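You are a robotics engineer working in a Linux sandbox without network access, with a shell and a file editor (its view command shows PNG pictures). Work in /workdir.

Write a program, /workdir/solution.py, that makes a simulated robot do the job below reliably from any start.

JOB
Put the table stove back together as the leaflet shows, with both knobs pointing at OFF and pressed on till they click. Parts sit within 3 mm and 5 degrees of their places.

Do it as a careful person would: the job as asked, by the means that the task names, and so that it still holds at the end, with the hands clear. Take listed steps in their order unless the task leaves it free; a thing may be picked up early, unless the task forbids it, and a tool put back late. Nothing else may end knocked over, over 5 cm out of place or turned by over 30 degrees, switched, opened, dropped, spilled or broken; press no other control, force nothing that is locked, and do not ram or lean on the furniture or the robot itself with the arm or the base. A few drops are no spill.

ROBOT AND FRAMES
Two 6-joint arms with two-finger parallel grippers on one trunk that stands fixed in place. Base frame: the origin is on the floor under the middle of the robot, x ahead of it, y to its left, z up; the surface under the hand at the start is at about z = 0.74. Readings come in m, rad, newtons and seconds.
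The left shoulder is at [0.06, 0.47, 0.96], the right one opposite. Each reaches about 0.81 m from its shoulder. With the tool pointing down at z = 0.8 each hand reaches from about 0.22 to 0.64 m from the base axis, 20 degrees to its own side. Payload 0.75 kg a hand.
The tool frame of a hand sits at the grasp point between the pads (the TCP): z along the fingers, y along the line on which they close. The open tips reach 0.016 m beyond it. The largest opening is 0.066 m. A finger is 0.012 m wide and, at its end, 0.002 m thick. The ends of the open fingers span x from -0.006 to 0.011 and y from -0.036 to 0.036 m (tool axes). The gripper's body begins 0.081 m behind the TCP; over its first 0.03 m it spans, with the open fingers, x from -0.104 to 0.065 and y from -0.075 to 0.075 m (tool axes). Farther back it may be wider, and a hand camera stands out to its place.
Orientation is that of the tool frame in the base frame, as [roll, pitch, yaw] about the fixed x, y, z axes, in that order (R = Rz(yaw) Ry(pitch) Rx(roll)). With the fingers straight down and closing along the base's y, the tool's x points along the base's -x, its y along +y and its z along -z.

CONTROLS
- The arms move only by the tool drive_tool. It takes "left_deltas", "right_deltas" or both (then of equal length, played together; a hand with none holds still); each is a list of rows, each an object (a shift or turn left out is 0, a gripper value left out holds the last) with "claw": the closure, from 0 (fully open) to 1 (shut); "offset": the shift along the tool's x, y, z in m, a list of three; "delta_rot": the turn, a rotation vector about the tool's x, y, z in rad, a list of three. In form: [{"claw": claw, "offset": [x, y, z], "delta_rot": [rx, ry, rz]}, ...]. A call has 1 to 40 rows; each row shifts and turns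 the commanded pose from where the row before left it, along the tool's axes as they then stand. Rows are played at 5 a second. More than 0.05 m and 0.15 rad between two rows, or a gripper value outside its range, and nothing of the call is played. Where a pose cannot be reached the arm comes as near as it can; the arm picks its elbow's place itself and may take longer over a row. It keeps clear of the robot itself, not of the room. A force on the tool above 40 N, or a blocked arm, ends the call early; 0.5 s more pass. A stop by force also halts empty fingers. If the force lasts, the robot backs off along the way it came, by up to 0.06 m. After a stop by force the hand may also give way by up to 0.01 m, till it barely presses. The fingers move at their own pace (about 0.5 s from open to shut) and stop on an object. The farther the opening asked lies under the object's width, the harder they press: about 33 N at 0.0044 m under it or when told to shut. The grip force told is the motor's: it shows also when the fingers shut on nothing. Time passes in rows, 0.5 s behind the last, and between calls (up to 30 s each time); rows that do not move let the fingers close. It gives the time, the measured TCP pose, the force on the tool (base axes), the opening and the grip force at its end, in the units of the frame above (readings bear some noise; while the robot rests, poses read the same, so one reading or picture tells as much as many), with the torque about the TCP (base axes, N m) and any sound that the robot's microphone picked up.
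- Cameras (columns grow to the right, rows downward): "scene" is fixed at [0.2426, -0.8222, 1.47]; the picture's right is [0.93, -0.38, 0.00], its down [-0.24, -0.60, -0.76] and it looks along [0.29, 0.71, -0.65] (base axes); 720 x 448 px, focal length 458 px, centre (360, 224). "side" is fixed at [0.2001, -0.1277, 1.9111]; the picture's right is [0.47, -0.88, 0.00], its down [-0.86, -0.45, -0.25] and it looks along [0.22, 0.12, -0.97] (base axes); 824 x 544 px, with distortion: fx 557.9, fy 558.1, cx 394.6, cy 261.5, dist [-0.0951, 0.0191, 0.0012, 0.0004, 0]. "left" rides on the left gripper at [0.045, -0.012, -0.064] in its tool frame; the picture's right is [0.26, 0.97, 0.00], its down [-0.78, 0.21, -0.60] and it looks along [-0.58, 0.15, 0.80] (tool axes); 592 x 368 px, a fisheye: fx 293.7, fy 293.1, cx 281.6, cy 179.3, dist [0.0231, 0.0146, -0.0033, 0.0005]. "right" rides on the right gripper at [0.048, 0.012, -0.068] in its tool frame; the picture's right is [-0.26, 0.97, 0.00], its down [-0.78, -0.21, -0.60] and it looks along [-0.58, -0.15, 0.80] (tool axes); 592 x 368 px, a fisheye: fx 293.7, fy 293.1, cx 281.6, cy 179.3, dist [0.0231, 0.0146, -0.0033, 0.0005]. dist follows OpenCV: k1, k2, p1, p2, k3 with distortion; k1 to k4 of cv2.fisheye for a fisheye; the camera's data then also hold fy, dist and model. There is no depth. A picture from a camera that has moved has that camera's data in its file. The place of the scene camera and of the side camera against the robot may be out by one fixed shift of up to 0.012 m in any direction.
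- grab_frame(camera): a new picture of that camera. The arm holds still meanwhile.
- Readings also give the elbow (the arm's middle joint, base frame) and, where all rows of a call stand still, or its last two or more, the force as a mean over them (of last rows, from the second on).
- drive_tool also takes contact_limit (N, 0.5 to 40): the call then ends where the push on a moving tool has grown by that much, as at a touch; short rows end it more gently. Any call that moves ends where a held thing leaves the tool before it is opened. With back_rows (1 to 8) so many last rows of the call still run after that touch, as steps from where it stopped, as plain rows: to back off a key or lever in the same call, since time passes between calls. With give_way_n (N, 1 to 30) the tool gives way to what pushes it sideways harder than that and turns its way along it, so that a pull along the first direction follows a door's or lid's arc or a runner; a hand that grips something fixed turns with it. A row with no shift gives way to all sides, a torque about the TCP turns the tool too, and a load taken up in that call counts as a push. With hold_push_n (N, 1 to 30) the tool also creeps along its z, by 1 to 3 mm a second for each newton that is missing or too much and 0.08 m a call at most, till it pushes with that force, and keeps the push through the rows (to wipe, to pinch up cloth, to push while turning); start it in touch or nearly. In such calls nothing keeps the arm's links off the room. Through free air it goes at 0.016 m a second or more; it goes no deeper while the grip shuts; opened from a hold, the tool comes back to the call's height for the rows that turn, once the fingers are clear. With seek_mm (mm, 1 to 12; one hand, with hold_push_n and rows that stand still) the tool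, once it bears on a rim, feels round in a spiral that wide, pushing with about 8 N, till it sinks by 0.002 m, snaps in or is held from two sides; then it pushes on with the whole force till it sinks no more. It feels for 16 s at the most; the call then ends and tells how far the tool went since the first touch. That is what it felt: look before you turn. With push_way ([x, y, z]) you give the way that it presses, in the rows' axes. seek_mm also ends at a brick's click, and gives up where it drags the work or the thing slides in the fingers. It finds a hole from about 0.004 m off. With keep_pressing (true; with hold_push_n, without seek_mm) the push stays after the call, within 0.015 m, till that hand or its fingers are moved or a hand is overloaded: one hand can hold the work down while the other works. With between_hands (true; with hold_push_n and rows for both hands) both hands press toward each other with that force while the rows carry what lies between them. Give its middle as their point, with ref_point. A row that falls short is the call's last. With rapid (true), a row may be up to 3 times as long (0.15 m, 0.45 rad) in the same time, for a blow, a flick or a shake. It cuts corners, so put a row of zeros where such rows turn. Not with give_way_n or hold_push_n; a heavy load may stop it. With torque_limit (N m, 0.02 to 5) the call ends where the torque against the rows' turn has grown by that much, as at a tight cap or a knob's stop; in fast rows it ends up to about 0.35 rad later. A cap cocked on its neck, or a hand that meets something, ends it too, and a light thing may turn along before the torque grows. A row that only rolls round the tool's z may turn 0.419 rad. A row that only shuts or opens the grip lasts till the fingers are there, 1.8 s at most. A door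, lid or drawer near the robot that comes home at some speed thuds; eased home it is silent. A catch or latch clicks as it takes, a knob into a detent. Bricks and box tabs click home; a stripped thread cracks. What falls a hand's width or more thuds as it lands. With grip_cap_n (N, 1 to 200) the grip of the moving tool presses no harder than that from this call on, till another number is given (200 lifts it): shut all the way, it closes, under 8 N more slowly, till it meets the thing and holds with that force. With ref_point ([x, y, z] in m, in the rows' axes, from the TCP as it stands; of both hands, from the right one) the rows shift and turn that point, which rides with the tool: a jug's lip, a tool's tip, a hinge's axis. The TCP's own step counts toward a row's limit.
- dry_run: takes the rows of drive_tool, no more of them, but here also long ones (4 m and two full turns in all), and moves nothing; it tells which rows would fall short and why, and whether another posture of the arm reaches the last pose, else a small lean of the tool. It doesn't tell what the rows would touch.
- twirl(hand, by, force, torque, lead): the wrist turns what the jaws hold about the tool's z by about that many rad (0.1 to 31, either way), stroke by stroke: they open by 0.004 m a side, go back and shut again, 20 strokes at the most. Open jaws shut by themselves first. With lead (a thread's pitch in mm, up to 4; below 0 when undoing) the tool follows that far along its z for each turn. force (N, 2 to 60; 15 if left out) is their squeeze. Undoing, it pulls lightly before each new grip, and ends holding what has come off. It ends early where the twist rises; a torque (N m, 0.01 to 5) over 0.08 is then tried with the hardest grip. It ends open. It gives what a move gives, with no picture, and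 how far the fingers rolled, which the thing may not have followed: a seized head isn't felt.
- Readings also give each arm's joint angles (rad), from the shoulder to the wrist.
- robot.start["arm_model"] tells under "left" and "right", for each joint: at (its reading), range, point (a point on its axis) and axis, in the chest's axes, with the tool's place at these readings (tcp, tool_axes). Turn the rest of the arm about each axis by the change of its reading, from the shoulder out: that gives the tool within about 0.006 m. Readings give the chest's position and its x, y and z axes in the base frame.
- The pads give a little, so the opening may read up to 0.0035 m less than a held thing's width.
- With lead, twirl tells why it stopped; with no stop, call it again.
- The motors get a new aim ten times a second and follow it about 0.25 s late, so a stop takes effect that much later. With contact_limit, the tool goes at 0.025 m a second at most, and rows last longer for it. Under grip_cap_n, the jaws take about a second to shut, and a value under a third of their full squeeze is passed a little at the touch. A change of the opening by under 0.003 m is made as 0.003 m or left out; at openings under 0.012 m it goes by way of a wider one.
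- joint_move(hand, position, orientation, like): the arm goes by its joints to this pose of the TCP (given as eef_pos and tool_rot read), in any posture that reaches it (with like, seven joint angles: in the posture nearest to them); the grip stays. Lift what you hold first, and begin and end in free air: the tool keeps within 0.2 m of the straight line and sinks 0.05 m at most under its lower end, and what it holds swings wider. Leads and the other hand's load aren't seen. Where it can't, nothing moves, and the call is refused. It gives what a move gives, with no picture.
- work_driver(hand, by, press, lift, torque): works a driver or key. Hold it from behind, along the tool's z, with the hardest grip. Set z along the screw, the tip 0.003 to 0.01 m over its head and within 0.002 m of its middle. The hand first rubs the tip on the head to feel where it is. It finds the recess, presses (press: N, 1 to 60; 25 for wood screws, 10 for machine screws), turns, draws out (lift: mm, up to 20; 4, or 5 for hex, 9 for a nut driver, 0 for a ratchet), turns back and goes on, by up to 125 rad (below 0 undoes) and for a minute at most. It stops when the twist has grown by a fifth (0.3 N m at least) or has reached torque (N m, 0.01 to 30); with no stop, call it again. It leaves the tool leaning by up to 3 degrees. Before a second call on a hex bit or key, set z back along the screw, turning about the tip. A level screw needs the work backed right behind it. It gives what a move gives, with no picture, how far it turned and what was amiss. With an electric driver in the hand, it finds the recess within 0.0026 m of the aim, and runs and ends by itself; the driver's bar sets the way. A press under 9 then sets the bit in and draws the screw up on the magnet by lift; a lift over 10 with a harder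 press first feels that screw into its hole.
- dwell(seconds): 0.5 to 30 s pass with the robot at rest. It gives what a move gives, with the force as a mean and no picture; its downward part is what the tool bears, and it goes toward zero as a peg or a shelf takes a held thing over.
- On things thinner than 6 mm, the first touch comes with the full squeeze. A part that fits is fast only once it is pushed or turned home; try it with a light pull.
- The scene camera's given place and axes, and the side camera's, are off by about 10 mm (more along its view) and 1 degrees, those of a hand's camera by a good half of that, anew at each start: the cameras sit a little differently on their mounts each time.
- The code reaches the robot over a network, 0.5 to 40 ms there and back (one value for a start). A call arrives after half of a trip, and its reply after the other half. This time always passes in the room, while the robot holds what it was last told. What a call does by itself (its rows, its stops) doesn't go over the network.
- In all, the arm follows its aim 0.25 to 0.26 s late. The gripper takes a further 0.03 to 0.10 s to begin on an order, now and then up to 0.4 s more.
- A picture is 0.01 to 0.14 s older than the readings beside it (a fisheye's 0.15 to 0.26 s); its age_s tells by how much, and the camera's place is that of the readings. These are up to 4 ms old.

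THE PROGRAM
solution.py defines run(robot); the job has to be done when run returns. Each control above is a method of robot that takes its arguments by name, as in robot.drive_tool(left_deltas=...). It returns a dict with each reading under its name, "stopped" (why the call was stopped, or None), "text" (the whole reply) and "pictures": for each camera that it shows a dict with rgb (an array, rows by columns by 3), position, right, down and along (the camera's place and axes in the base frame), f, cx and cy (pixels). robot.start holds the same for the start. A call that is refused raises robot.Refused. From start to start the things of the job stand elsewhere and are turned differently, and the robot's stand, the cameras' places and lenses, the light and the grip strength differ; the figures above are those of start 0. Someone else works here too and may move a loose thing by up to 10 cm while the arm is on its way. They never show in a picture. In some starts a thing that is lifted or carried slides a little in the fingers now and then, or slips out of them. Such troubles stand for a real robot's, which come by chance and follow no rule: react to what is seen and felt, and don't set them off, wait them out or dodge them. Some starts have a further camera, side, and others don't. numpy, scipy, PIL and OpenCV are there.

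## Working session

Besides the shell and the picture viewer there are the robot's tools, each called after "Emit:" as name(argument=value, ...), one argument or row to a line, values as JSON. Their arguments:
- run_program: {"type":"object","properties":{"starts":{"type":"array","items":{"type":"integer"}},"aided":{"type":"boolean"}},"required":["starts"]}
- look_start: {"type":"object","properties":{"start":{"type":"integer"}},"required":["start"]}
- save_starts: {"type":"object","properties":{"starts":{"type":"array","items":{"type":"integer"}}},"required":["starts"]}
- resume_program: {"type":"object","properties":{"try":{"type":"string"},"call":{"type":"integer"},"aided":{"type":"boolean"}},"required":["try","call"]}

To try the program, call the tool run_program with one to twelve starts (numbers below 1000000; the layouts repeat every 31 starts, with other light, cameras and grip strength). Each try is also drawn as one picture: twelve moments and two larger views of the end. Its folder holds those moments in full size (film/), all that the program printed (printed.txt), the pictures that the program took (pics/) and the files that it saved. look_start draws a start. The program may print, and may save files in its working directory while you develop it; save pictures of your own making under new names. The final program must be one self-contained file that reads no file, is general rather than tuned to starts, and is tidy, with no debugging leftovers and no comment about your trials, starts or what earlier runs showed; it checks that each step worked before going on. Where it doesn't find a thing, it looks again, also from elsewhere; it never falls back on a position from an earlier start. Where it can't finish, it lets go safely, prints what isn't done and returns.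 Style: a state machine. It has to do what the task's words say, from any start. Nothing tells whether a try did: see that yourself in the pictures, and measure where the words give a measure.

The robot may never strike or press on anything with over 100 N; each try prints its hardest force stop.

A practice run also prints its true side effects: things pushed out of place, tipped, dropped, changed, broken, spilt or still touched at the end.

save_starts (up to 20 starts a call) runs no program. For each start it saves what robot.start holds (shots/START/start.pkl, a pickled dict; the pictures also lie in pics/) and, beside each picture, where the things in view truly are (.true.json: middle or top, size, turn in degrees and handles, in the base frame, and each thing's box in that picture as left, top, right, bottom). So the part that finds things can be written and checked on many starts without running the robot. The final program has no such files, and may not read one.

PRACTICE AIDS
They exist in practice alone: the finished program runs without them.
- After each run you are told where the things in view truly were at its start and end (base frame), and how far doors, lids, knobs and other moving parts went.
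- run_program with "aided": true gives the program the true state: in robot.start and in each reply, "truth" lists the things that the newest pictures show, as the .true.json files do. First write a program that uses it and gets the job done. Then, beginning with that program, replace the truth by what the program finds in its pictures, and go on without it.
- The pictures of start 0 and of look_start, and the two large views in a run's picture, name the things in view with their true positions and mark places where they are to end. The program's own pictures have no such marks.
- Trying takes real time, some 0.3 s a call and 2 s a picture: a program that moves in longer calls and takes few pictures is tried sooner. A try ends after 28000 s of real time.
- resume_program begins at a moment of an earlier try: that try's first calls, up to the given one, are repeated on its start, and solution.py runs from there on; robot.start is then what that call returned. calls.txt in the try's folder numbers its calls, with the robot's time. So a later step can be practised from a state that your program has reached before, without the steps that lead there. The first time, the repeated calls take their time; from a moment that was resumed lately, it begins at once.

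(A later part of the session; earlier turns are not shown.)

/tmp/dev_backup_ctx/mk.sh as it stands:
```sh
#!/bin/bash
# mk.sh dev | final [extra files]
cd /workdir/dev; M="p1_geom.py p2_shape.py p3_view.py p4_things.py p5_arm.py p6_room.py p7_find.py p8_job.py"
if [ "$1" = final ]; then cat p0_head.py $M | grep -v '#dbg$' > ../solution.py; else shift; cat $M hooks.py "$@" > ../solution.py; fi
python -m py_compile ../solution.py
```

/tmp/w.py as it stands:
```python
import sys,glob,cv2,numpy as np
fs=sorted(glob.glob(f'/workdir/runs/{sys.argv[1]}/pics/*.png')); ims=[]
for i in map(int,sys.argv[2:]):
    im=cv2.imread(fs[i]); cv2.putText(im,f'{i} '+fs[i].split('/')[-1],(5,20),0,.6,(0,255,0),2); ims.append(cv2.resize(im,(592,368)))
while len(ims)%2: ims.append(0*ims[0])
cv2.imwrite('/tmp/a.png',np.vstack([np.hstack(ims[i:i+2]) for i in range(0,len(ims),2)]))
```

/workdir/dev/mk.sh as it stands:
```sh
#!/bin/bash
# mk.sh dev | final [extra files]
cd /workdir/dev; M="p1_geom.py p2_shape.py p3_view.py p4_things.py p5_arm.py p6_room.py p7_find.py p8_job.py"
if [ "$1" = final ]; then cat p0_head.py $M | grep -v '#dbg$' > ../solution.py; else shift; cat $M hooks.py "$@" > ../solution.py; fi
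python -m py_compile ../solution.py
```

```bash
cd /workdir/dev; sed -n '/slip at/,$p' ../runs/073_start200/notes.txt | cut -c1-170; cat x7.py; grep -h -A3 'met something' ../runs/0[4-7]*/notes.txt | grep -c TROUBLE
```

```text
  424 p21 slip at [ 570.8 -187.7  899.4]
  424 p21 choose None
  424 p21 find right drip bowl
  471 p23   adopt right drip bowl s0.70 q0.74/211 at [  38.5 -288.2  -33.1] tilt 33
  471 p23 approach right drip bowl
  471 p23   plan right cost 0.42 lean 29>35 final True
  484 p24   pre right drip bowl s0.77 q0.91/74 at [  39.  -287.7  -33.8] tilt 33 moved [ 0.4  0.5 -0.7]
  484 p24   plan right cost 0.44 lean 29>35 final True
  484 p24 take right drip bowl
  491 p24   closed 10.8 33 [ 0.7 -0.1  1.4]
  497 p25   load w 5.0 33N q0.83/59 [  0.9  -0.8   1.1  24.4 -34.5]  TRUE [1.2 1.5 0.7] tilt 53 yaw -17 z -22
  497 p25 carry right drip bowl
  508 p26   load w 5.0 33N q0.76/53 [-0.2 -0.5 -0.1 -5.8 -2.4]  TRUE [0.2 0.7 0.8] tilt 18 yaw 35 z 8
  508 p26   stove q0.80/24 [-0.2  0.1 -0.2]
  508 p26 lay_bowl right drip bowl
  517 p26   end miss [-0.   0.1  2.1] w 6.5 far [0.2 1.  0. ]
  520 p26   release F [1.2 1.7 4.2] [-0.4  1.1  6.1] [13.5  5.6 -1.6]
  520 p26 withdraw right drip bowl
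  525 p27   stove q0.78/38 [ 0.2 -0.2 -0.2]
  525 p27   after q0.84/81 [-0.5  1.7  0.5] tilt 0.5 yaw -10.0 TRUE [ 0.8  3.4 -0.7] tilt 0 yaw 33 z -17
  525 p27 choose right drip bowl
  525 p27 check_bowl right drip bowl
  531 p28   bowl q0.76/98 jet q0.78/18 [0.1 2.4] [-0.7 -0.6  0.4]  TRUE [ 0.8  3.4 -0.7] tilt 0 yaw 33 z -17
  531 p28   push cost 0.5 lean 20 way [ -0.3 -10. ]
  531 p28 push_bowl right drip bowl
  544 p28   pushing -0.9 -5.7 -4.4 -2.9 -2.1 -1.4 [-0.1  1.1  0.4]
  547 p28 check_bowl right drip bowl
  552 p29   bowl q0.76/99 jet q0.78/18 [ 0.  -0.1] [-0.9 -0.1  0.2]  TRUE [-0.2  0.4 -0.7] tilt 0 yaw 33 z -17
  552 p29 choose right drip bowl

# test: let every part fall once somewhere on its way
_carry, _choose, _run = Job.carry, Job.choose, run
DROPPED, LOST = {}, []
def carry(self):
    if self.part in DROPPED or self.part.kind.family not in WHICH: return _carry(self)
    rng = np.random.default_rng(int(abs(self.arm.tool[0, 3]) * 1e7)); share = rng.uniform(0.1, 1)
    kind, plan, arm = self.part.kind, self.plan, self.arm
    tool = plan.goal @ (plan.give if kind is BOWL else self.held)
    lowest = apply(tool @ inverse(self.held), kind.hull)[:, 2].min()
    route = self.room.route(arm, shifted(tool, (plan.mouth + 0.018 - lowest) * UP), apply(inverse(self.held), kind.hull))
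    if route is None: return _carry(self)
    stops = [arm.joints, *route]
    lengths = np.array([norm((arm.tool_at(a) - arm.tool_at(b))[:3, 3]) for a, b in zip(stops, stops[1:])]); left = share * lengths.sum()
    for a, b, l in zip(stops, stops[1:], lengths):
        if l > 0.004: arm.sweep(a + min(left / l, 1) * (b - a))
        left -= l
        if left <= 0: break
    at = apply(inverse(self.room.stove) @ arm.tool @ inverse(self.held), kind.middle) * 1000
    DROPPED[self.part] = at; note(f'  DROP {self.part} share {share:.2f} at', at)
    arm.grip(min(arm.opening + (0.04 if kind is BOWL else 0.012), 0.066))
    if kind is BOWL: arm.glide(shifted(arm.tool @ pose([0, 0, -0.03]), 0.02 * UP), 0.02)
    self.robot.dwell(seconds=1.5); arm.grip(0)
    r = self.robot.grab_frame(camera='scene'); p = r['pictures']['scene']
    cv2.imwrite(f'drop_{len(DROPPED)}.png', p['rgb'][..., ::-1])
    ts = [t for t in r.get('truth') or [] if t['name'] == NAMES.get(kind.name, kind.name)]
    note('  FELL', [(np.rint(apply(inverse(self.room.stove), t['centre']) * 1000).tolist(), t['tilt']) for t in ts])
    raise Hindered('test drop')
Job.carry = carry
def choose(self):
    parts = self.room.parts
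    for k, p in enumerate(parts):
        if not p.seated and (p.tries >= 5 or p.kind.family == 'cap' and parts[k - 2] in LOST):
            note(f'  LOST {p}'); LOST.append(p); p.seated = p.centred = p.clicked = True; p.place = p.seat(self.room.stove)
    for p in parts[:2]: p.centred = True
    if all(p.seated for p in parts): return self.finish
    return _choose(self)
Job.choose = choose
WHICH = ('bowl', 'burner', 'cap', 'support', 'knob')
def run(robot):
    global print
    say, print = print, lambda *a: None
    _run(robot)
    say('lost', [str(p) for p in LOST])
0
```

```bash
cd /workdir; export OMP_NUM_THREADS=1; for r in 071_start206 071_start202; do ls runs/$r/pics/*.png | awk -F/ '{printf "%d:%s ", NR-1, $4}' | sed 's/.png//g' | tr ' ' '\n' | tail -19 | tr '\n' ' '; echo; done
```

```text
56:455_right 57:465_right 58:473_right 59:490_right 60:497_right 61:510_right 62:514_right 63:519_right 64:535_right 65:542_right 66:565_right 67:571_right 68:581_right 69:588_right 70:605_right 71:613_left 72:617_left 73:624_right 74:628_right 
62:493_right 63:503_right 64:511_right 65:525_right 66:532_left 67:546_left 68:552_left 69:568_left 70:573_left 71:582_left 72:586_left 73:593_right 74:609_right 75:616_right 76:642_right 77:649_left 78:653_left 79:660_right 80:664_right 
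```

```bash
cd /workdir; export OMP_NUM_THREADS=1; python /tmp/w.py 071_start206 60 61 62 63; cp /tmp/a.png /tmp/b.png; python /tmp/w.py 071_start202 66 67 68 69; python -c "
import cv2,numpy as np
a=np.vstack([cv2.imread('/tmp/b.png'),cv2.imread('/tmp/a.png')]); cv2.imwrite('/tmp/a.png',cv2.resize(a,None,fx=.8,fy=.8,interpolation=cv2.INTER_AREA))"
```

```text
(no output)
```

View /tmp/a.png

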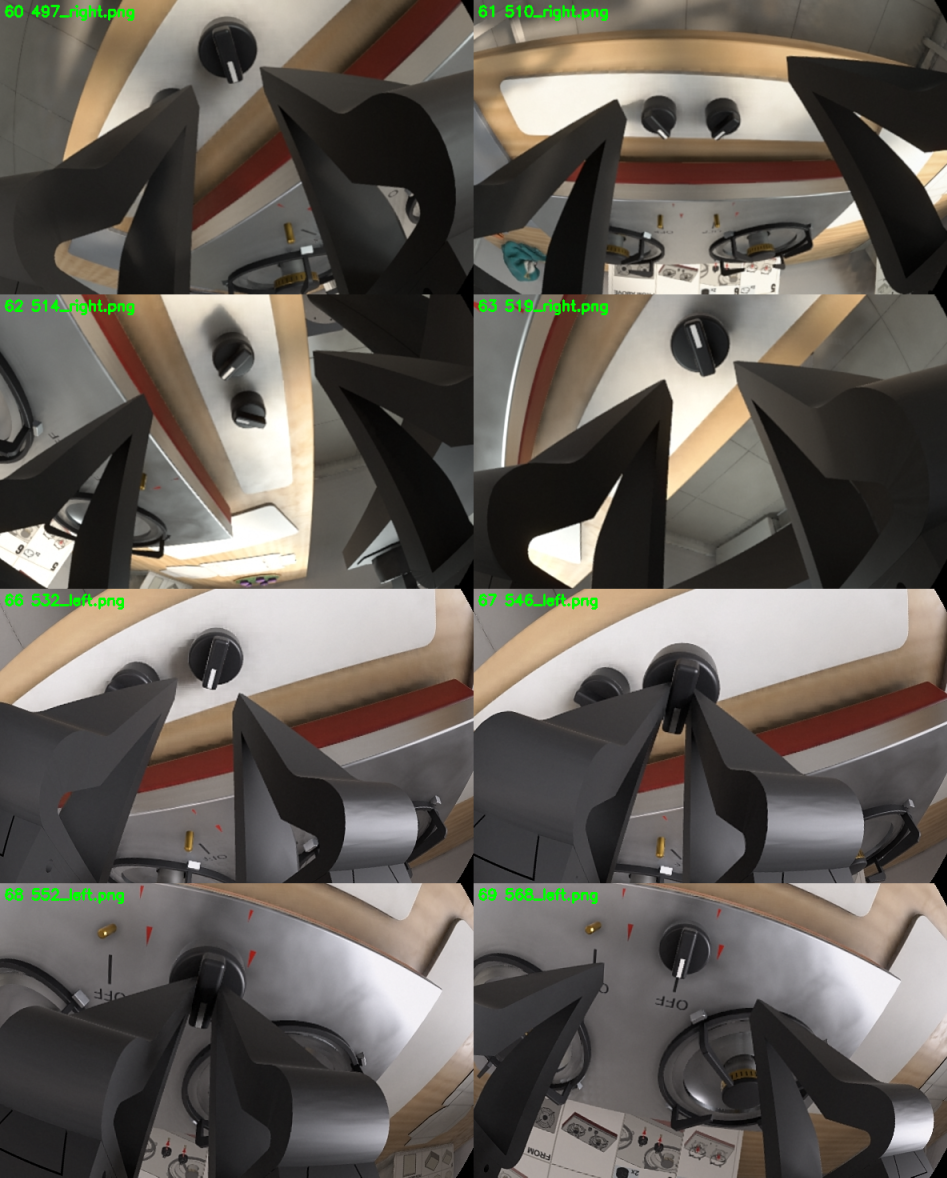

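```bash
cd /workdir/dev; ./mk.sh dev x7.py
```

```text
(no output)
```

Emit:
run_program(
  starts=[32,35,41,46,47,53],
  aided=true,
)

```text
start 32: the program ran to its end; ended at 1402 s after 892 calls; force stops 0; side effects: none; picture: runs/074_start32/film.png
truly, at the start (base frame, m): table stove middle [0.56, 0.0, 0.782], turned -90.0 degrees; drip bowl middle [0.364, 0.4, 0.757], turned -98.0 degrees; pan support middle [0.641, 0.361, 0.767], turned 2.0 degrees; small burner middle [0.325, 0.242, 0.76], turned 127.0 degrees; small burner cap middle [0.348, 0.137, 0.755], turned -19.0 degrees; drip bowl middle [0.41, -0.365, 0.757], turned -90.0 degrees; pan support middle [0.642, -0.352, 0.767], turned -91.0 degrees; large burner middle [0.391, -0.234, 0.763], turned -135.0 degrees; large burner cap middle [0.371, -0.086, 0.755], turned -89.0 degrees; stove knob middle [0.368, 0.035, 0.762], turned -124.0 degrees; stove knob middle [0.37, -0.027, 0.762], turned -54.0 degrees; narrow white board middle [0.369, 0.004, 0.744], turned -89.0 degrees; long white board middle [0.509, 0.381, 0.744], turned -88.0 degrees; long grey board middle [0.51, -0.365, 0.744], turned -90.0 degrees
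truly, at the end (base frame, m): table stove middle [0.56, 0.0, 0.782], turned -90.0 degrees; drip bowl middle [0.584, 0.122, 0.8], turned -94.0 degrees; pan support middle [0.587, 0.121, 0.827], turned -135.0 degrees; small burner middle [0.586, 0.122, 0.805], turned -101.0 degrees; small burner cap middle [0.586, 0.122, 0.826], turned -35.0 degrees; drip bowl middle [0.586, -0.121, 0.8], turned 4.0 degrees; pan support middle [0.585, -0.121, 0.827], turned -45.0 degrees; large burner middle [0.587, -0.121, 0.805], turned -146.0 degrees; large burner cap middle [0.587, -0.121, 0.826], turned -57.0 degrees; stove knob middle [0.464, 0.033, 0.824], turned -90.0 degrees; stove knob middle [0.464, -0.033, 0.824], turned -89.0 degrees; white cake box right front ear middle [0.411, 0.649, 0.741], turned to -0.0 degrees (shut 90.0, open 0.0); long white board middle [0.509, 0.381, 0.744], turned -88.0 degrees; long grey board middle [0.51, -0.365, 0.744], turned -90.0 degrees; white cake box right side middle [0.518, 0.649, 0.741], turned to -0.0 degrees (shut 90.0, open 0.0); white cake box inner wall middle [0.358, 0.76, 0.741], turned to -0.0 degrees (shut 90.0, open 0.0)
truly, parts that move: white cake box right side turns from 90 (shut) to 0 (open) degrees: -0 at the start, -0 to -0 on the way, -0 at the end; white cake box right front ear turns from 90 (shut) to 0 (open) degrees: -0 at the start, -0 to -0 on the way, -0 at the end; white cake box inner wall turns from 90 (shut) to 0 (open) degrees: -0 at the start, -0 to -0 on the way, -0 at the end; white cake box right back ear turns from 90 (shut) to 0 (open) degrees: 0 at the start, 0 to 0 on the way, 0 at the end; white cake box right lid wing turns from 90 (shut) to 0 (open) degrees: 0 at the start, 0 to 0 on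 the way, 0 at the end
lost []

start 35: the program ran to its end; ended at 1963 s after 1142 calls; force stops 0; side effects: stove knob small on the floor; picture: runs/074_start35/film.png
truly, at the start (base frame, m): table stove middle [0.551, -0.085, 0.782], turned -90.0 degrees; drip bowl middle [0.341, 0.306, 0.757], turned -174.0 degrees; pan support middle [0.627, 0.313, 0.767], turned 28.0 degrees; small burner middle [0.359, 0.109, 0.768], turned 71.0 degrees; small burner cap middle [0.365, -0.01, 0.755], turned -90.0 degrees; drip bowl middle [0.443, -0.479, 0.757], turned -85.0 degrees; pan support middle [0.63, -0.461, 0.767], turned -40.0 degrees; large burner middle [0.361, -0.284, 0.768], turned 85.0 degrees; large burner cap middle [0.365, -0.19, 0.755], turned -90.0 degrees; stove knob middle [0.365, -0.069, 0.762], turned -125.0 degrees; stove knob middle [0.365, -0.131, 0.762], turned -55.0 degrees; narrow white board middle [0.365, -0.1, 0.744], turned -90.0 degrees; long white board middle [0.489, 0.28, 0.744], turned -90.0 degrees; long grey board middle [0.543, -0.469, 0.744], turned -85.0 degrees
truly, at the end (base frame, m): table stove middle [0.551, -0.085, 0.782], turned -90.0 degrees; drip bowl middle [0.576, 0.036, 0.8], turned -42.0 degrees; pan support middle [0.577, 0.037, 0.827], turned -45.0 degrees; small burner middle [0.578, 0.037, 0.805], turned -45.0 degrees; small burner cap middle [0.578, 0.036, 0.826], turned -115.0 degrees; drip bowl middle [0.576, -0.207, 0.8], turned -145.0 degrees; pan support middle [0.576, -0.206, 0.827], turned -45.0 degrees; large burner middle [0.576, -0.208, 0.805], turned -115.0 degrees; large burner cap middle [0.482, -0.282, 0.815], turned -11.0 degrees; stove knob middle [-0.57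, -0.364, 0.017], turned -165.0 degrees; stove knob middle [0.455, -0.118, 0.824], turned -90.0 degrees; white cake box right front ear middle [0.411, 0.549, 0.741], turned to -0.0 degrees (shut 90.0, open 0.0); white cake box inner wall middle [0.358, 0.66, 0.741], turned to -0.0 degrees (shut 90.0, open 0.0); white cake box wall top middle [0.385, 0.66, 0.741], turned to -0.0 degrees (shut 90.0, open 0.0); white cake box front wall middle [0.413, 0.66, 0.741], turned to -0.0 degrees (shut 90.0, open 0.0); white cake box right side middle [0.518, 0.549, 0.741], turned to -0.0 degrees (shut 90.0, open 0.0)
truly, parts that move: white cake box right side turns from 90 (shut) to 0 (open) degrees: -0 at the start, -0 to -0 on the way, -0 at the end; white cake box right back ear turns from 90 (shut) to 0 (open) degrees: 0 at the start, 0 to 0 on the way, 0 at the end; white cake box right front ear turns from 90 (shut) to 0 (open) degrees: -0 at the start, -0 to -0 on the way, -0 at the end; white cake box inner wall turns from 90 (shut) to 0 (open) degrees: -0 at the start, -0 to -0 on the way, -0 at the end; white cake box wall top turns from 90 (shut) to 0 (open) degrees: -0 at the start, -0 to -0 on the way, -0 at the end; white cake box front wall turns from 90 (shut) to 0 (open) degrees: -0 at the start, -0 to -0 on the way, -0 at the end; white cake box right lid wing turns from 90 (shut) to 0 (open) degrees: 0 at the start, 0 to 0 on the way, 0 at the end
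lost ['right large cap', 'left knob']

start 41: the program ran to its end; ended at 2153 s after 1369 calls; force stops 0; side effects: stove knob small is still touched; picture: runs/074_start41/film.png
truly, at the start (base frame, m): table stove middle [0.66, -0.1, 0.782], turned -90.0 degrees; drip bowl middle [0.528, 0.289, 0.757], turned -88.0 degrees; pan support middle [0.742, 0.374, 0.766], turned 74.0 degrees; small burner middle [0.43, 0.135, 0.76], turned 89.0 degrees; small burner cap middle [0.431, 0.02, 0.755], turned 116.0 degrees; drip bowl middle [0.478, -0.535, 0.757], turned -6.0 degrees; pan support middle [0.698, -0.465, 0.767], turned -45.0 degrees; large burner middle [0.453, -0.301, 0.768], turned -45.0 degrees; large burner cap middle [0.519, -0.402, 0.755], turned -9.0 degrees; stove knob middle [0.465, -0.069, 0.762], turned -125.0 degrees; stove knob middle [0.465, -0.131, 0.762], turned -55.0 degrees; long grey board middle [0.61, -0.465, 0.744], turned -90.0 degrees; narrow white board middle [0.465, -0.1, 0.744], turned -90.0 degrees
truly, at the end (base frame, m): table stove middle [0.66, -0.1, 0.782], turned -90.0 degrees; drip bowl middle [0.687, 0.021, 0.8], turned -73.0 degrees; pan support middle [0.686, 0.023, 0.827], turned 45.0 degrees; small burner middle [0.686, 0.022, 0.805], turned 105.0 degrees; small burner cap middle [0.685, 0.022, 0.826], turned 150.0 degrees; drip bowl middle [0.688, -0.221, 0.8], turned 114.0 degrees; pan support middle [0.686, -0.221, 0.827], turned -45.0 degrees; large burner middle [0.686, -0.222, 0.805], turned 59.0 degrees; large burner cap middle [0.686, -0.222, 0.826], turned -101.0 degrees; stove knob middle [0.074, -0.07, 0.157], turned -128.0 degrees; stove knob middle [0.564, -0.067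, 0.824], turned -90.0 degrees; white cake box right front ear middle [0.511, 0.549, 0.741], turned to -0.0 degrees (shut 90.0, open 0.0); white cake box inner wall middle [0.458, 0.66, 0.741], turned to -0.0 degrees (shut 90.0, open 0.0); white cake box wall top middle [0.485, 0.66, 0.741], turned to -0.0 degrees (shut 90.0, open 0.0); white cake box front wall middle [0.513, 0.66, 0.741], turned to -0.0 degrees (shut 90.0, open 0.0); long grey board middle [0.61, -0.464, 0.744], turned -90.0 degrees
truly, parts that move: white cake box right side turns from 90 (shut) to 0 (open) degrees: -0 at the start, -0 to -0 on the way, -0 at the end; white cake box right front ear turns from 90 (shut) to 0 (open) degrees: -0 at the start, -0 to -0 on the way, -0 at the end; white cake box inner wall turns from 90 (shut) to 0 (open) degrees: -0 at the start, -0 to -0 on the way, -0 at the end; white cake box wall top turns from 90 (shut) to 0 (open) degrees: -0 at the start, -0 to -0 on the way, -0 at the end; white cake box front wall turns from 90 (shut) to 0 (open) degrees: -0 at the start, -0 to -0 on the way, -0 at the end; white cake box right back ear turns from 90 (shut) to 0 (open) degrees: 0 at the start, 0 to 0 on the way, 0 at the end; white cake box right lid wing turns from 90 (shut) to 0 (open) degrees: 0 at the start, 0 to 0 on the way, 0 at the end
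lost ['right knob']

start 46: the program ran to its end; ended at 1375 s after 870 calls; force stops 0; side effects: none; picture: runs/074_start46/film.png
truly, at the start (base frame, m): table stove middle [0.61, 0.05, 0.782], turned -90.0 degrees; drip bowl middle [0.463, 0.431, 0.757], turned -81.0 degrees; pan support middle [0.648, 0.462, 0.767], turned -36.0 degrees; small burner middle [0.355, 0.292, 0.76], turned -160.0 degrees; small burner cap middle [0.414, 0.134, 0.755], turned -89.0 degrees; drip bowl middle [0.46, -0.315, 0.757], turned -90.0 degrees; pan support middle [0.648, -0.315, 0.767], turned -45.0 degrees; large burner middle [0.406, -0.141, 0.768], turned 119.0 degrees; large burner cap middle [0.417, -0.046, 0.755], turned -89.0 degrees; stove knob middle [0.415, 0.075, 0.762], turned -124.0 degrees; stove knob middle [0.416, 0.013, 0.762], turned -54.0 degrees; narrow white board middle [0.415, 0.044, 0.744], turned -89.0 degrees; long white board middle [0.561, 0.447, 0.744], turned -81.0 degrees
truly, at the end (base frame, m): table stove middle [0.61, 0.05, 0.782], turned -90.0 degrees; drip bowl middle [0.637, 0.17, 0.8], turned -82.0 degrees; pan support middle [0.636, 0.172, 0.827], turned -45.0 degrees; small burner middle [0.636, 0.172, 0.805], turned 155.0 degrees; small burner cap middle [0.636, 0.173, 0.826], turned -48.0 degrees; drip bowl middle [0.541, -0.261, 0.757], turned -103.0 degrees; pan support middle [0.636, -0.072, 0.827], turned -46.0 degrees; large burner middle [0.636, -0.072, 0.805], turned -153.0 degrees; large burner cap middle [0.636, -0.072, 0.826], turned -139.0 degrees; stove knob middle [0.514, 0.083, 0.824], turned -90.0 degrees; stove knob middle [0.514, 0.017, 0.824], turned -90.0 degrees; long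 white board middle [0.561, 0.447, 0.744], turned -81.0 degrees; white cake box right front ear middle [0.461, 0.699, 0.741], turned to -0.0 degrees (shut 90.0, open 0.0); long grey board middle [0.56, -0.315, 0.744], turned -90.0 degrees
truly, parts that move: white cake box right side turns from 90 (shut) to 0 (open) degrees: -0 at the start, -0 to -0 on the way, -0 at the end; white cake box right back ear turns from 90 (shut) to 0 (open) degrees: 0 at the start, 0 to 0 on the way, 0 at the end; white cake box right front ear turns from 90 (shut) to 0 (open) degrees: -0 at the start, -0 to -0 on the way, -0 at the end; white cake box inner wall turns from 90 (shut) to 0 (open) degrees: -0 at the start, -0 to -0 on the way, -0 at the end; white cake box wall top turns from 90 (shut) to 0 (open) degrees: -0 at the start, -0 to -0 on the way, -0 at the end; white cake box right lid wing turns from 90 (shut) to 0 (open) degrees: 0 at the start, 0 to 0 on the way, 0 at the end; white cake box front wall turns from 90 (shut) to 0 (open) degrees: -0 at the start, -0 to -0 on the way, -0 at the end
lost ['right drip bowl']

start 47: the program ran to its end; ended at 1845 s after 1146 calls; force stops 1, the hardest at 40 N; side effects: none; picture: runs/074_start47/film.png
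truly, at the start (base frame, m): table stove middle [0.51, 0.06, 0.782], turned -90.0 degrees; drip bowl middle [0.337, 0.441, 0.757], turned 164.0 degrees; pan support middle [0.609, 0.478, 0.766], turned 175.0 degrees; small burner middle [0.313, 0.259, 0.768], turned -153.0 degrees; small burner cap middle [0.293, 0.182, 0.755], turned 28.0 degrees; drip bowl middle [0.343, -0.296, 0.757], turned -91.0 degrees; pan support middle [0.53, -0.283, 0.767], turned -92.0 degrees; large burner middle [0.296, -0.135, 0.768], turned -35.0 degrees; large burner cap middle [0.309, -0.034, 0.755], turned -89.0 degrees; stove knob middle [0.307, 0.087, 0.762], turned -124.0 degrees; stove knob middle [0.308, 0.025, 0.762], turned -54.0 degrees; narrow white board middle [0.307, 0.056, 0.744], turned -89.0 degrees; long grey board middle [0.443, -0.298, 0.744], turned -91.0 degrees
truly, at the end (base frame, m): table stove middle [0.51, 0.06, 0.782], turned -90.0 degrees; drip bowl middle [0.534, 0.179, 0.8], turned -152.0 degrees; pan support middle [0.535, 0.181, 0.827], turned 135.0 degrees; small burner middle [0.536, 0.182, 0.805], turned -25.0 degrees; small burner cap middle [0.536, 0.182, 0.826], turned 10.0 degrees; drip bowl middle [0.535, -0.06, 0.8], turned -147.0 degrees; pan support middle [0.536, -0.062, 0.827], turned -45.0 degrees; large burner middle [0.536, -0.062, 0.805], turned 14.0 degrees; large burner cap middle [0.535, -0.062, 0.826], turned -34.0 degrees; stove knob middle [0.414, 0.092, 0.824], turned -90.0 degrees; stove knob middle [0.36, 0.003, 0.761], turned -87.0 degrees; long white board middle [0.482, 0.426, 0.744], turned -93.0 degrees; long grey board middle [0.443, -0.298, 0.744], turned -91.0 degrees; white cake box right front ear middle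 [0.361, 0.699, 0.741], turned to -0.0 degrees (shut 90.0, open 0.0); folded orange t-shirt middle [0.605, -0.525, 0.771], turned -89.0 degrees; white cake box right side middle [0.468, 0.699, 0.741], turned to -0.0 degrees (shut 90.0, open 0.0)
truly, parts that move: white cake box right side turns from 90 (shut) to 0 (open) degrees: -0 at the start, -0 to -0 on the way, -0 at the end; white cake box right back ear turns from 90 (shut) to 0 (open) degrees: 0 at the start, 0 to 0 on the way, 0 at the end; white cake box right front ear turns from 90 (shut) to 0 (open) degrees: -0 at the start, -0 to -0 on the way, -0 at the end; white cake box right lid wing turns from 90 (shut) to 0 (open) degrees: 0 at the start, 0 to 0 on the way, 0 at the end; white cake box inner wall turns from 90 (shut) to 0 (open) degrees: -0 at the start, -0 to -0 on the way, -0 at the end
lost ['right knob']

start 53: the program ran to its end; ended at 2437 s after 1459 calls; force stops 0; side effects: none; picture: runs/074_start53/film.png
truly, at the start (base frame, m): table stove middle [0.51, 0.1, 0.782], turned -90.0 degrees; drip bowl middle [0.383, 0.531, 0.757], turned -36.0 degrees; pan support middle [0.598, 0.545, 0.766], turned -92.0 degrees; small burner middle [0.314, 0.291, 0.768], turned -119.0 degrees; small burner cap middle [0.304, 0.191, 0.755], turned -88.0 degrees; drip bowl middle [0.328, -0.333, 0.757], turned -145.0 degrees; pan support middle [0.59, -0.242, 0.767], turned 93.0 degrees; large burner middle [0.317, -0.143, 0.765], turned -53.0 degrees; large burner cap middle [0.311, 0.011, 0.755], turned -88.0 degrees; stove knob middle [0.306, 0.132, 0.762], turned -123.0 degrees; stove knob middle [0.309, 0.07, 0.762], turned -53.0 degrees; long white board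 middle [0.478, 0.476, 0.744], turned -92.0 degrees; narrow white board middle [0.307, 0.101, 0.744], turned -88.0 degrees; stove leaflet middle [0.779, 0.097, 0.873], turned -92.0 degrees; long grey board middle [0.466, -0.258, 0.744], turned -90.0 degrees
truly, at the end (base frame, m): table stove middle [0.506, 0.096, 0.782], turned -91.0 degrees; drip bowl middle [0.533, 0.215, 0.8], turned -36.0 degrees; pan support middle [0.534, 0.218, 0.827], turned -137.0 degrees; small burner middle [0.535, 0.217, 0.805], turned -27.0 degrees; small burner cap middle [0.502, 0.204, 0.812], turned -102.0 degrees; drip bowl middle [0.523, -0.027, 0.804], turned 119.0 degrees; pan support middle [0.527, -0.027, 0.848], turned -135.0 degrees; large burner middle [0.436, -0.051, 0.828], turned 9.0 degrees; large burner cap middle [0.311, 0.011, 0.755], turned -88.0 degrees; stove knob middle [0.356, 0.129, 0.76], turned -106.0 degrees; stove knob middle [0.409, 0.064, 0.824], turned -91.0 degrees; long white board middle [0.482, 0.47, 0.744], turned -90.0 degrees; long grey board middle [0.469, -0.257, 0.744], turned -90.0 degrees; folded orange t-shirt middle [0.605, -0.475, 0.771], turned -89.0 degrees; white cake box right front ear middle [0.361, 0.749, 0.741], turned to -0.0 degrees (shut 90.0, open 0.0); folded grey t-shirt middle [0.615, -0.471, 0.75], turned -91.0 degrees
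truly, parts that move: white cake box right side turns from 90 (shut) to 0 (open) degrees: -0 at the start, -0 to -0 on the way, -0 at the end; white cake box right back ear turns from 90 (shut) to 0 (open) degrees: 0 at the start, 0 to 0 on the way, 0 at the end; white cake box right front ear turns from 90 (shut) to 0 (open) degrees: -0 at the start, -0 to -0 on the way, -0 at the end; white cake box right lid wing turns from 90 (shut) to 0 (open) degrees: 0 at the start, 0 to 0 on the way, 0 at the end; white cake box inner wall turns from 90 (shut) to 0 (open) degrees: -0 at the start, -0 to -0 on the way, -0 at the end
lost ['right drip bowl', 'right large burner', 'right large cap', 'left small cap', 'right pan support', 'left knob']
```

```bash
cd /workdir/dev; ls; ls /workdir | head -50; cat n.sh; cat mk.sh; wc -l p*.py
```

```text
base0.py
bundle.py
cam0.py
caps.pkl
dbg.py
ex1.py
ex2.py
ex3.py
ex4.py
ex5.py
ex6.py
ex7.py
ex8.py
ex9.py
final_before_tidy.py
good_034
good_038
good_045
good_051
good_061
h1.py
h2.py
h3.py
hooks.py
k0.py
kin0.py
mk.sh
mounts.pkl
mounts2.pkl
n.sh
p0_head.py
p1_geom.py
p2_shape.py
p3_view.py
p4_old.py
p4_things.py
p5_arm.py
p6_old.py
p6_room.py
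p7_find.py
p8_job.py
sh.py
sheet.py
show.py
stovefit.pkl
t1.py
t2.py
t3.py
t_bmove.py
t_bowl.py
t_bowl2.py
t_bowl3.py
t_c.py
t_c2.py
t_c3.py
t_carve.py
t_cb.py
t_cb2.py
t_cb3.py
t_cb4.py
t_cb5.py
t_cb6.py
t_cb7.py
t_cset.py
t_det.py
t_edge.py
t_edge2.py
t_edge3.py
t_edge4.py
t_edge5.py
t_edge6.py
t_end.py
t_far.py
t_fing.py
t_fing2.py
t_flip.py
t_h2.py
t_hand.py
t_k10.py
t_k11.py
t_k12.py
t_k13.py
t_k14.py
t_k15.py
t_k16.py
t_k17.py
t_k2.py
t_k3.py
t_k4.py
t_k5.py
t_k6.py
t_k7.py
t_k8.py
t_k9.py
t_kh.py
t_kin.py
t_kin2.py
t_kk.py
t_kk2.py
t_knob.py
t_kset.py
t_lean.py
t_lean2.py
t_lean3.py
t_lib.py
t_low.py
t_mc10.py
t_model.py
t_model2.py
t_noplan.py
t_np2.py
t_np3.py
t_onward.py
t_onward2.py
t_plan.py
t_play.py
t_pre.py
t_pre2.py
t_push.py
t_r.py
t_rel.py
t_shapes.py
t_sp0.py
t_sp1.py
t_sp2.py
t_stiff.py
t_stiff2.py
t_stove.py
t_sup10.py
t_sur.py
t_sur2.py
try_059
try_071
v0.py
x0.py
x1.py
x10.py
x11.py
x12.py
x2.py
x3.py
x4.py
x5.py
x6.py
x7.py
x8.py
x9.py
y1.py
y2.py
y3.py
y4.py
y5.py
__pycache__
dev
pics
runs
shots
solution.py
start0
summ.py
summ.txt
summ2.py
#!/bin/bash
# n.sh run [pattern]
for r in /workdir/runs/$1; do echo "== $r"; grep -v -E '   stove (left|right)|^ *[0-9]+ p[0-9-]+ (choose|approach|carry|let_go|withdraw|set_down|lay_bowl|press|survey|calibrate) |adopt' $r/notes.txt | awk '!(/  plan / && prev==$4$5$6){print} /  plan /{prev=$4$5$6}' | sed -E 's/^ *[0-9]+ //; s/ +/ /g; s/\[ /[/g; s/ \]/]/g' | grep -E "${2:-.}"; done
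#!/bin/bash
# mk.sh dev | final [extra files]
cd /workdir/dev; M="p1_geom.py p2_shape.py p3_view.py p4_things.py p5_arm.py p6_room.py p7_find.py p8_job.py"
if [ "$1" = final ]; then cat p0_head.py $M | grep -v '#dbg$' > ../solution.py; else shift; cat $M hooks.py "$@" > ../solution.py; fi
python -m py_compile ../solution.py
    14 p0_head.py
   103 p1_geom.py
   124 p2_shape.py
   216 p3_view.py
    64 p4_old.py
   247 p4_things.py
   210 p5_arm.py
    81 p6_old.py
   249 p6_room.py
   233 p7_find.py
   559 p8_job.py
  2100 total
```

```bash
cd /workdir/dev; ./n.sh '074_*' 'DROP|FELL|LOST|NO PLAN|TROUBLE' | cut -c1-220 | head -150
```

```text
== /workdir/runs/074_start32
p23 DROP left drip bowl share 0.33 at [-122.3 378.5 46.9]
p23 FELL [([-97.0, 345.0, -51.0], 0), ([-149.0, -371.0, -51.0], 0)]
p23 TROUBLE test drop
p34 DROP right drip bowl share 0.72 at [13.2 -224.2 49.7]
p34 FELL [([31.0, 113.0, -8.0], 0), ([12.0, -290.0, -19.0], 31)]
p34 TROUBLE test drop
p42 DROP left small burner share 0.85 at [-6.6 140.4 49.4]
p42 FELL [([11.0, 130.0, 6.0], 0)]
p42 TROUBLE test drop
p50 DROP right large burner share 0.59 at [-38.1 -183.6 56.1]
p50 FELL [([-69.0, -151.0, 23.0], 69)]
p50 TROUBLE test drop
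p62 DROP left small cap share 0.81 at [-27.4 109.3 50.3]
p62 FELL [([2.0, 88.0, -5.0], 13)]
p62 TROUBLE test drop
p70 DROP right large cap share 0.74 at [-37.7 -94.5 51.2]
p70 FELL [([-49.0, -109.0, 8.0], 7)]
p70 TROUBLE test drop
p78 DROP left pan support share 0.66 at [35.7 215.8 72.8]
p78 FELL [([39.0, 285.0, -6.0], 26), ([90.0, -363.0, -41.0], 0)]
p78 TROUBLE test drop
p91 DROP right pan support share 0.46 at [58.8 -282.8 75.3]
p91 FELL [([32.0, 114.0, 19.0], 0), ([63.0, -298.0, -6.0], 26)]
p91 TROUBLE test drop
p94 TROUBLE the fingers met something
p102 DROP left knob share 0.79 at [-121. 27.1 61.3]
p102 FELL [([-115.0, 21.0, 14.0], 0), ([-186.0, -32.0, -46.0], 0)]
p102 TROUBLE test drop
p111 DROP right knob share 1.00 at [-96. -31.5 52.2]
p111 FELL [([-91.0, 27.0, 16.0], 0), ([-92.0, -39.0, 17.0], 0)]
p111 TROUBLE test drop
== /workdir/runs/074_start35
p23 DROP left drip bowl share 0.87 at [30.4 130.8 104.9]
p23 FELL [([26.0, 125.0, -8.0], 0), ([-106.0, -390.0, -51.0], 0)]
p23 TROUBLE test drop
p27 DROP right drip bowl share 0.12 at [-99.9 -401. 65.3]
p27 FELL [([26.0, 125.0, -8.0], 0), ([-93.0, -401.0, -51.0], 0)]
p27 TROUBLE test drop
p35 DROP left small burner share 0.86 at [2.2 122.4 64.2]
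p35 FELL [([-22.0, 123.0, 12.0], 47)]
p35 TROUBLE test drop
p40 TROUBLE out of reach
p52 DROP right large burner share 0.64 at [-51.7 -142.3 48.8]
p52 FELL [([-70.0, -152.0, 23.0], 69)]
p52 TROUBLE test drop
p60 DROP left small cap share 0.80 at [-22.3 100.5 50.3]
p60 FELL [([-10.0, 108.0, -5.0], 13)]
p60 TROUBLE test drop
p68 DROP right large cap share 0.31 at [-163.2 -99.4 49.9]
p68 FELL [([-240.0, -84.0, -56.0], 167)]
p68 TROUBLE test drop
p96 LOST right large cap
p98 DROP left pan support share 0.11 at [74.3 398.9 39.3]
p98 FELL [([59.0, 407.0, -41.0], 0), ([80.0, -372.0, -41.0], 0)]
p98 TROUBLE test drop
p105 TROUBLE the fingers met something
p109 DROP right pan support share 0.13 at [78.3 -377.3 43.]
p109 FELL [([26.0, 126.0, 19.0], 0), ([80.0, -372.0, -41.0], 0)]
p109 TROUBLE test drop
p117 DROP left knob share 0.68 at [-135.7 30.3 62.5]
p117 FELL [([-1120.0, -279.0, -791.0], 86), ([-185.0, -39.0, -46.0], 0)]
p117 TROUBLE test drop
p133 NO PLAN
p149 NO PLAN
p165 NO PLAN
p169 NO PLAN
p169 LOST left knob
p171 DROP right knob share 0.24 at [-185.9 -43. 36.5]
p171 FELL [([-1120.0, -279.0, -791.0], 86), ([-186.0, -39.0, -46.0], 0)]
p171 TROUBLE test drop
== /workdir/runs/074_start41
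p23 DROP left drip bowl share 0.64 at [-1.2 226.2 61.3]
p23 FELL [([-16.0, 308.0, -33.0], 21), ([-183.0, -427.0, -51.0], 0)]
p23 TROUBLE test drop
p31 DROP right drip bowl share 0.60 at [-33.9 -271.7 46.4]
p31 FELL [([21.0, 130.0, -8.0], 0), ([-62.0, -318.0, -30.0], 25)]
p31 TROUBLE test drop
p71 DROP left small burner share 0.55 at [-90.7 217.8 56.6]
p71 FELL [([-142.0, 259.0, -48.0], 78)]
p71 TROUBLE test drop
p78 TROUBLE the grip missed
p88 DROP right large burner share 0.23 at [-200.1 -193.2 64.6]
p88 FELL [([-224.0, -178.0, -40.0], 0)]
p88 TROUBLE test drop
p96 DROP left small cap share 0.31 at [-193.9 118.2 63.3]
p96 FELL [([-199.0, 126.0, -53.0], 0)]
p96 TROUBLE test drop
p109 DROP right large cap share 0.19 at [-142.4 -301.6 53.1]
p109 FELL [([-143.0, -294.0, -53.0], 0)]
p109 TROUBLE test drop
p117 DROP left pan support share 0.50 at [-32.6 338.9 56.6]
p117 FELL [([-39.0, 347.0, -41.0], 0), ([36.0, -355.0, -41.0], 0)]
p117 TROUBLE test drop
p130 DROP right pan support share 0.18 at [34.4 -362.8 59.1]
p130 FELL [([20.0, 132.0, 19.0], 0), ([34.0, -353.0, -41.0], 0)]
p130 TROUBLE test drop
p145 DROP left knob share 0.73 at [-136.1 37. 58.2]
p145 FELL [([-591.0, 34.0, -651.0], 86), ([-200.0, -24.0, -46.0], 0)]
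p145 TROUBLE test drop
p164 NO PLAN
p220 LOST right knob
== /workdir/runs/074_start46
p23 DROP left drip bowl share 0.40 at [-83.3 308.1 60.4]
p23 FELL [([-76.0, 308.0, -51.0], 0), ([-149.0, -367.0, -51.0], 0)]
p23 TROUBLE test drop
p31 DROP right drip bowl share 0.58 at [-33.5 -248.8 66.4]
p31 FELL [([29.0, 118.0, -8.0], 0), ([-52.0, -272.0, -2.0], 20)]
p31 TROUBLE test drop
p49 NO PLAN
p51 NO PLAN
p53 NO PLAN
p53 LOST right drip bowl
p55 DROP left small burner share 0.95 at [28.3 120.7 62.7]
p55 FELL [([31.0, 117.0, 13.0], 15)]
p55 TROUBLE test drop
p63 DROP right large burner share 0.26 at [-188.4 -180.5 66.7]
p63 FELL [([-199.0, -175.0, -40.0], 0)]
p63 TROUBLE test drop
p71 DROP left small cap share 0.94 at [17.5 114.2 51.]
p71 FELL [([28.0, 121.0, 18.0], 0)]
p71 TROUBLE test drop
p78 DROP right large cap share 0.66 at [-59.1 -89.2 50.6]
p78 FELL [([-57.0, -91.0, 7.0], 0)]
p78 TROUBLE test drop
p86 DROP left pan support share 0.92 at [29. 131.3 80.4]
p86 FELL [([33.0, 128.0, 24.0], 2), ([39.0, -367.0, -41.0], 0)]
p86 TROUBLE test drop
p94 DROP right pan support share 0.44 at [46.6 -293.5 77.1]
p94 FELL [([28.0, 120.0, 19.0], 0), ([63.0, -326.0, -31.0], 7)]
p94 TROUBLE test drop
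p102 DROP left knob share 0.15 at [-196.5 28.3 20.2]
p102 FELL [([-194.0, 26.0, -46.0], 0), ([-193.0, -39.0, -46.0], 0)]
p102 TROUBLE test drop
p112 DROP right knob share 0.61 at [-158.3 -82.7 48.4]
p112 FELL [([-95.0, 31.0, 16.0], 0), ([-159.0, -87.0, -46.0], 0)]
p112 TROUBLE test drop
== /workdir/runs/074_start47
p23 DROP left drip bowl share 0.53 at [-72.7 243.5 92.8]
p23 FELL [([-77.0, 320.0, -51.0], 0), ([-169.0, -348.0, -51.0], 0)]
p23 TROUBLE test drop
p33 TROUBLE stopped in row 8 (left hand): the force on the tool passed its limit at 40 N (the readings are from after the stop); the commanded pose is now the measured one
p37 DROP right drip bowl share 0.34 at [-91.4 -305.1 55.2]
p37 FELL [([16.0, 131.0, -8.0], 0), ([-109.0, -331.0, -31.0], 25)]
p37 TROUBLE test drop
p52 DROP left small burner share 0.29 at [-150. 174.8 45.8]
p52 FELL [([-212.0, 191.0, -40.0], 80)]
p52 TROUBLE test drop
p64 DROP right large burner share 0.88 at [0.3 -118.5 55.3]
p64 FELL [([-12.0, -103.0, 6.0], 0)]
```

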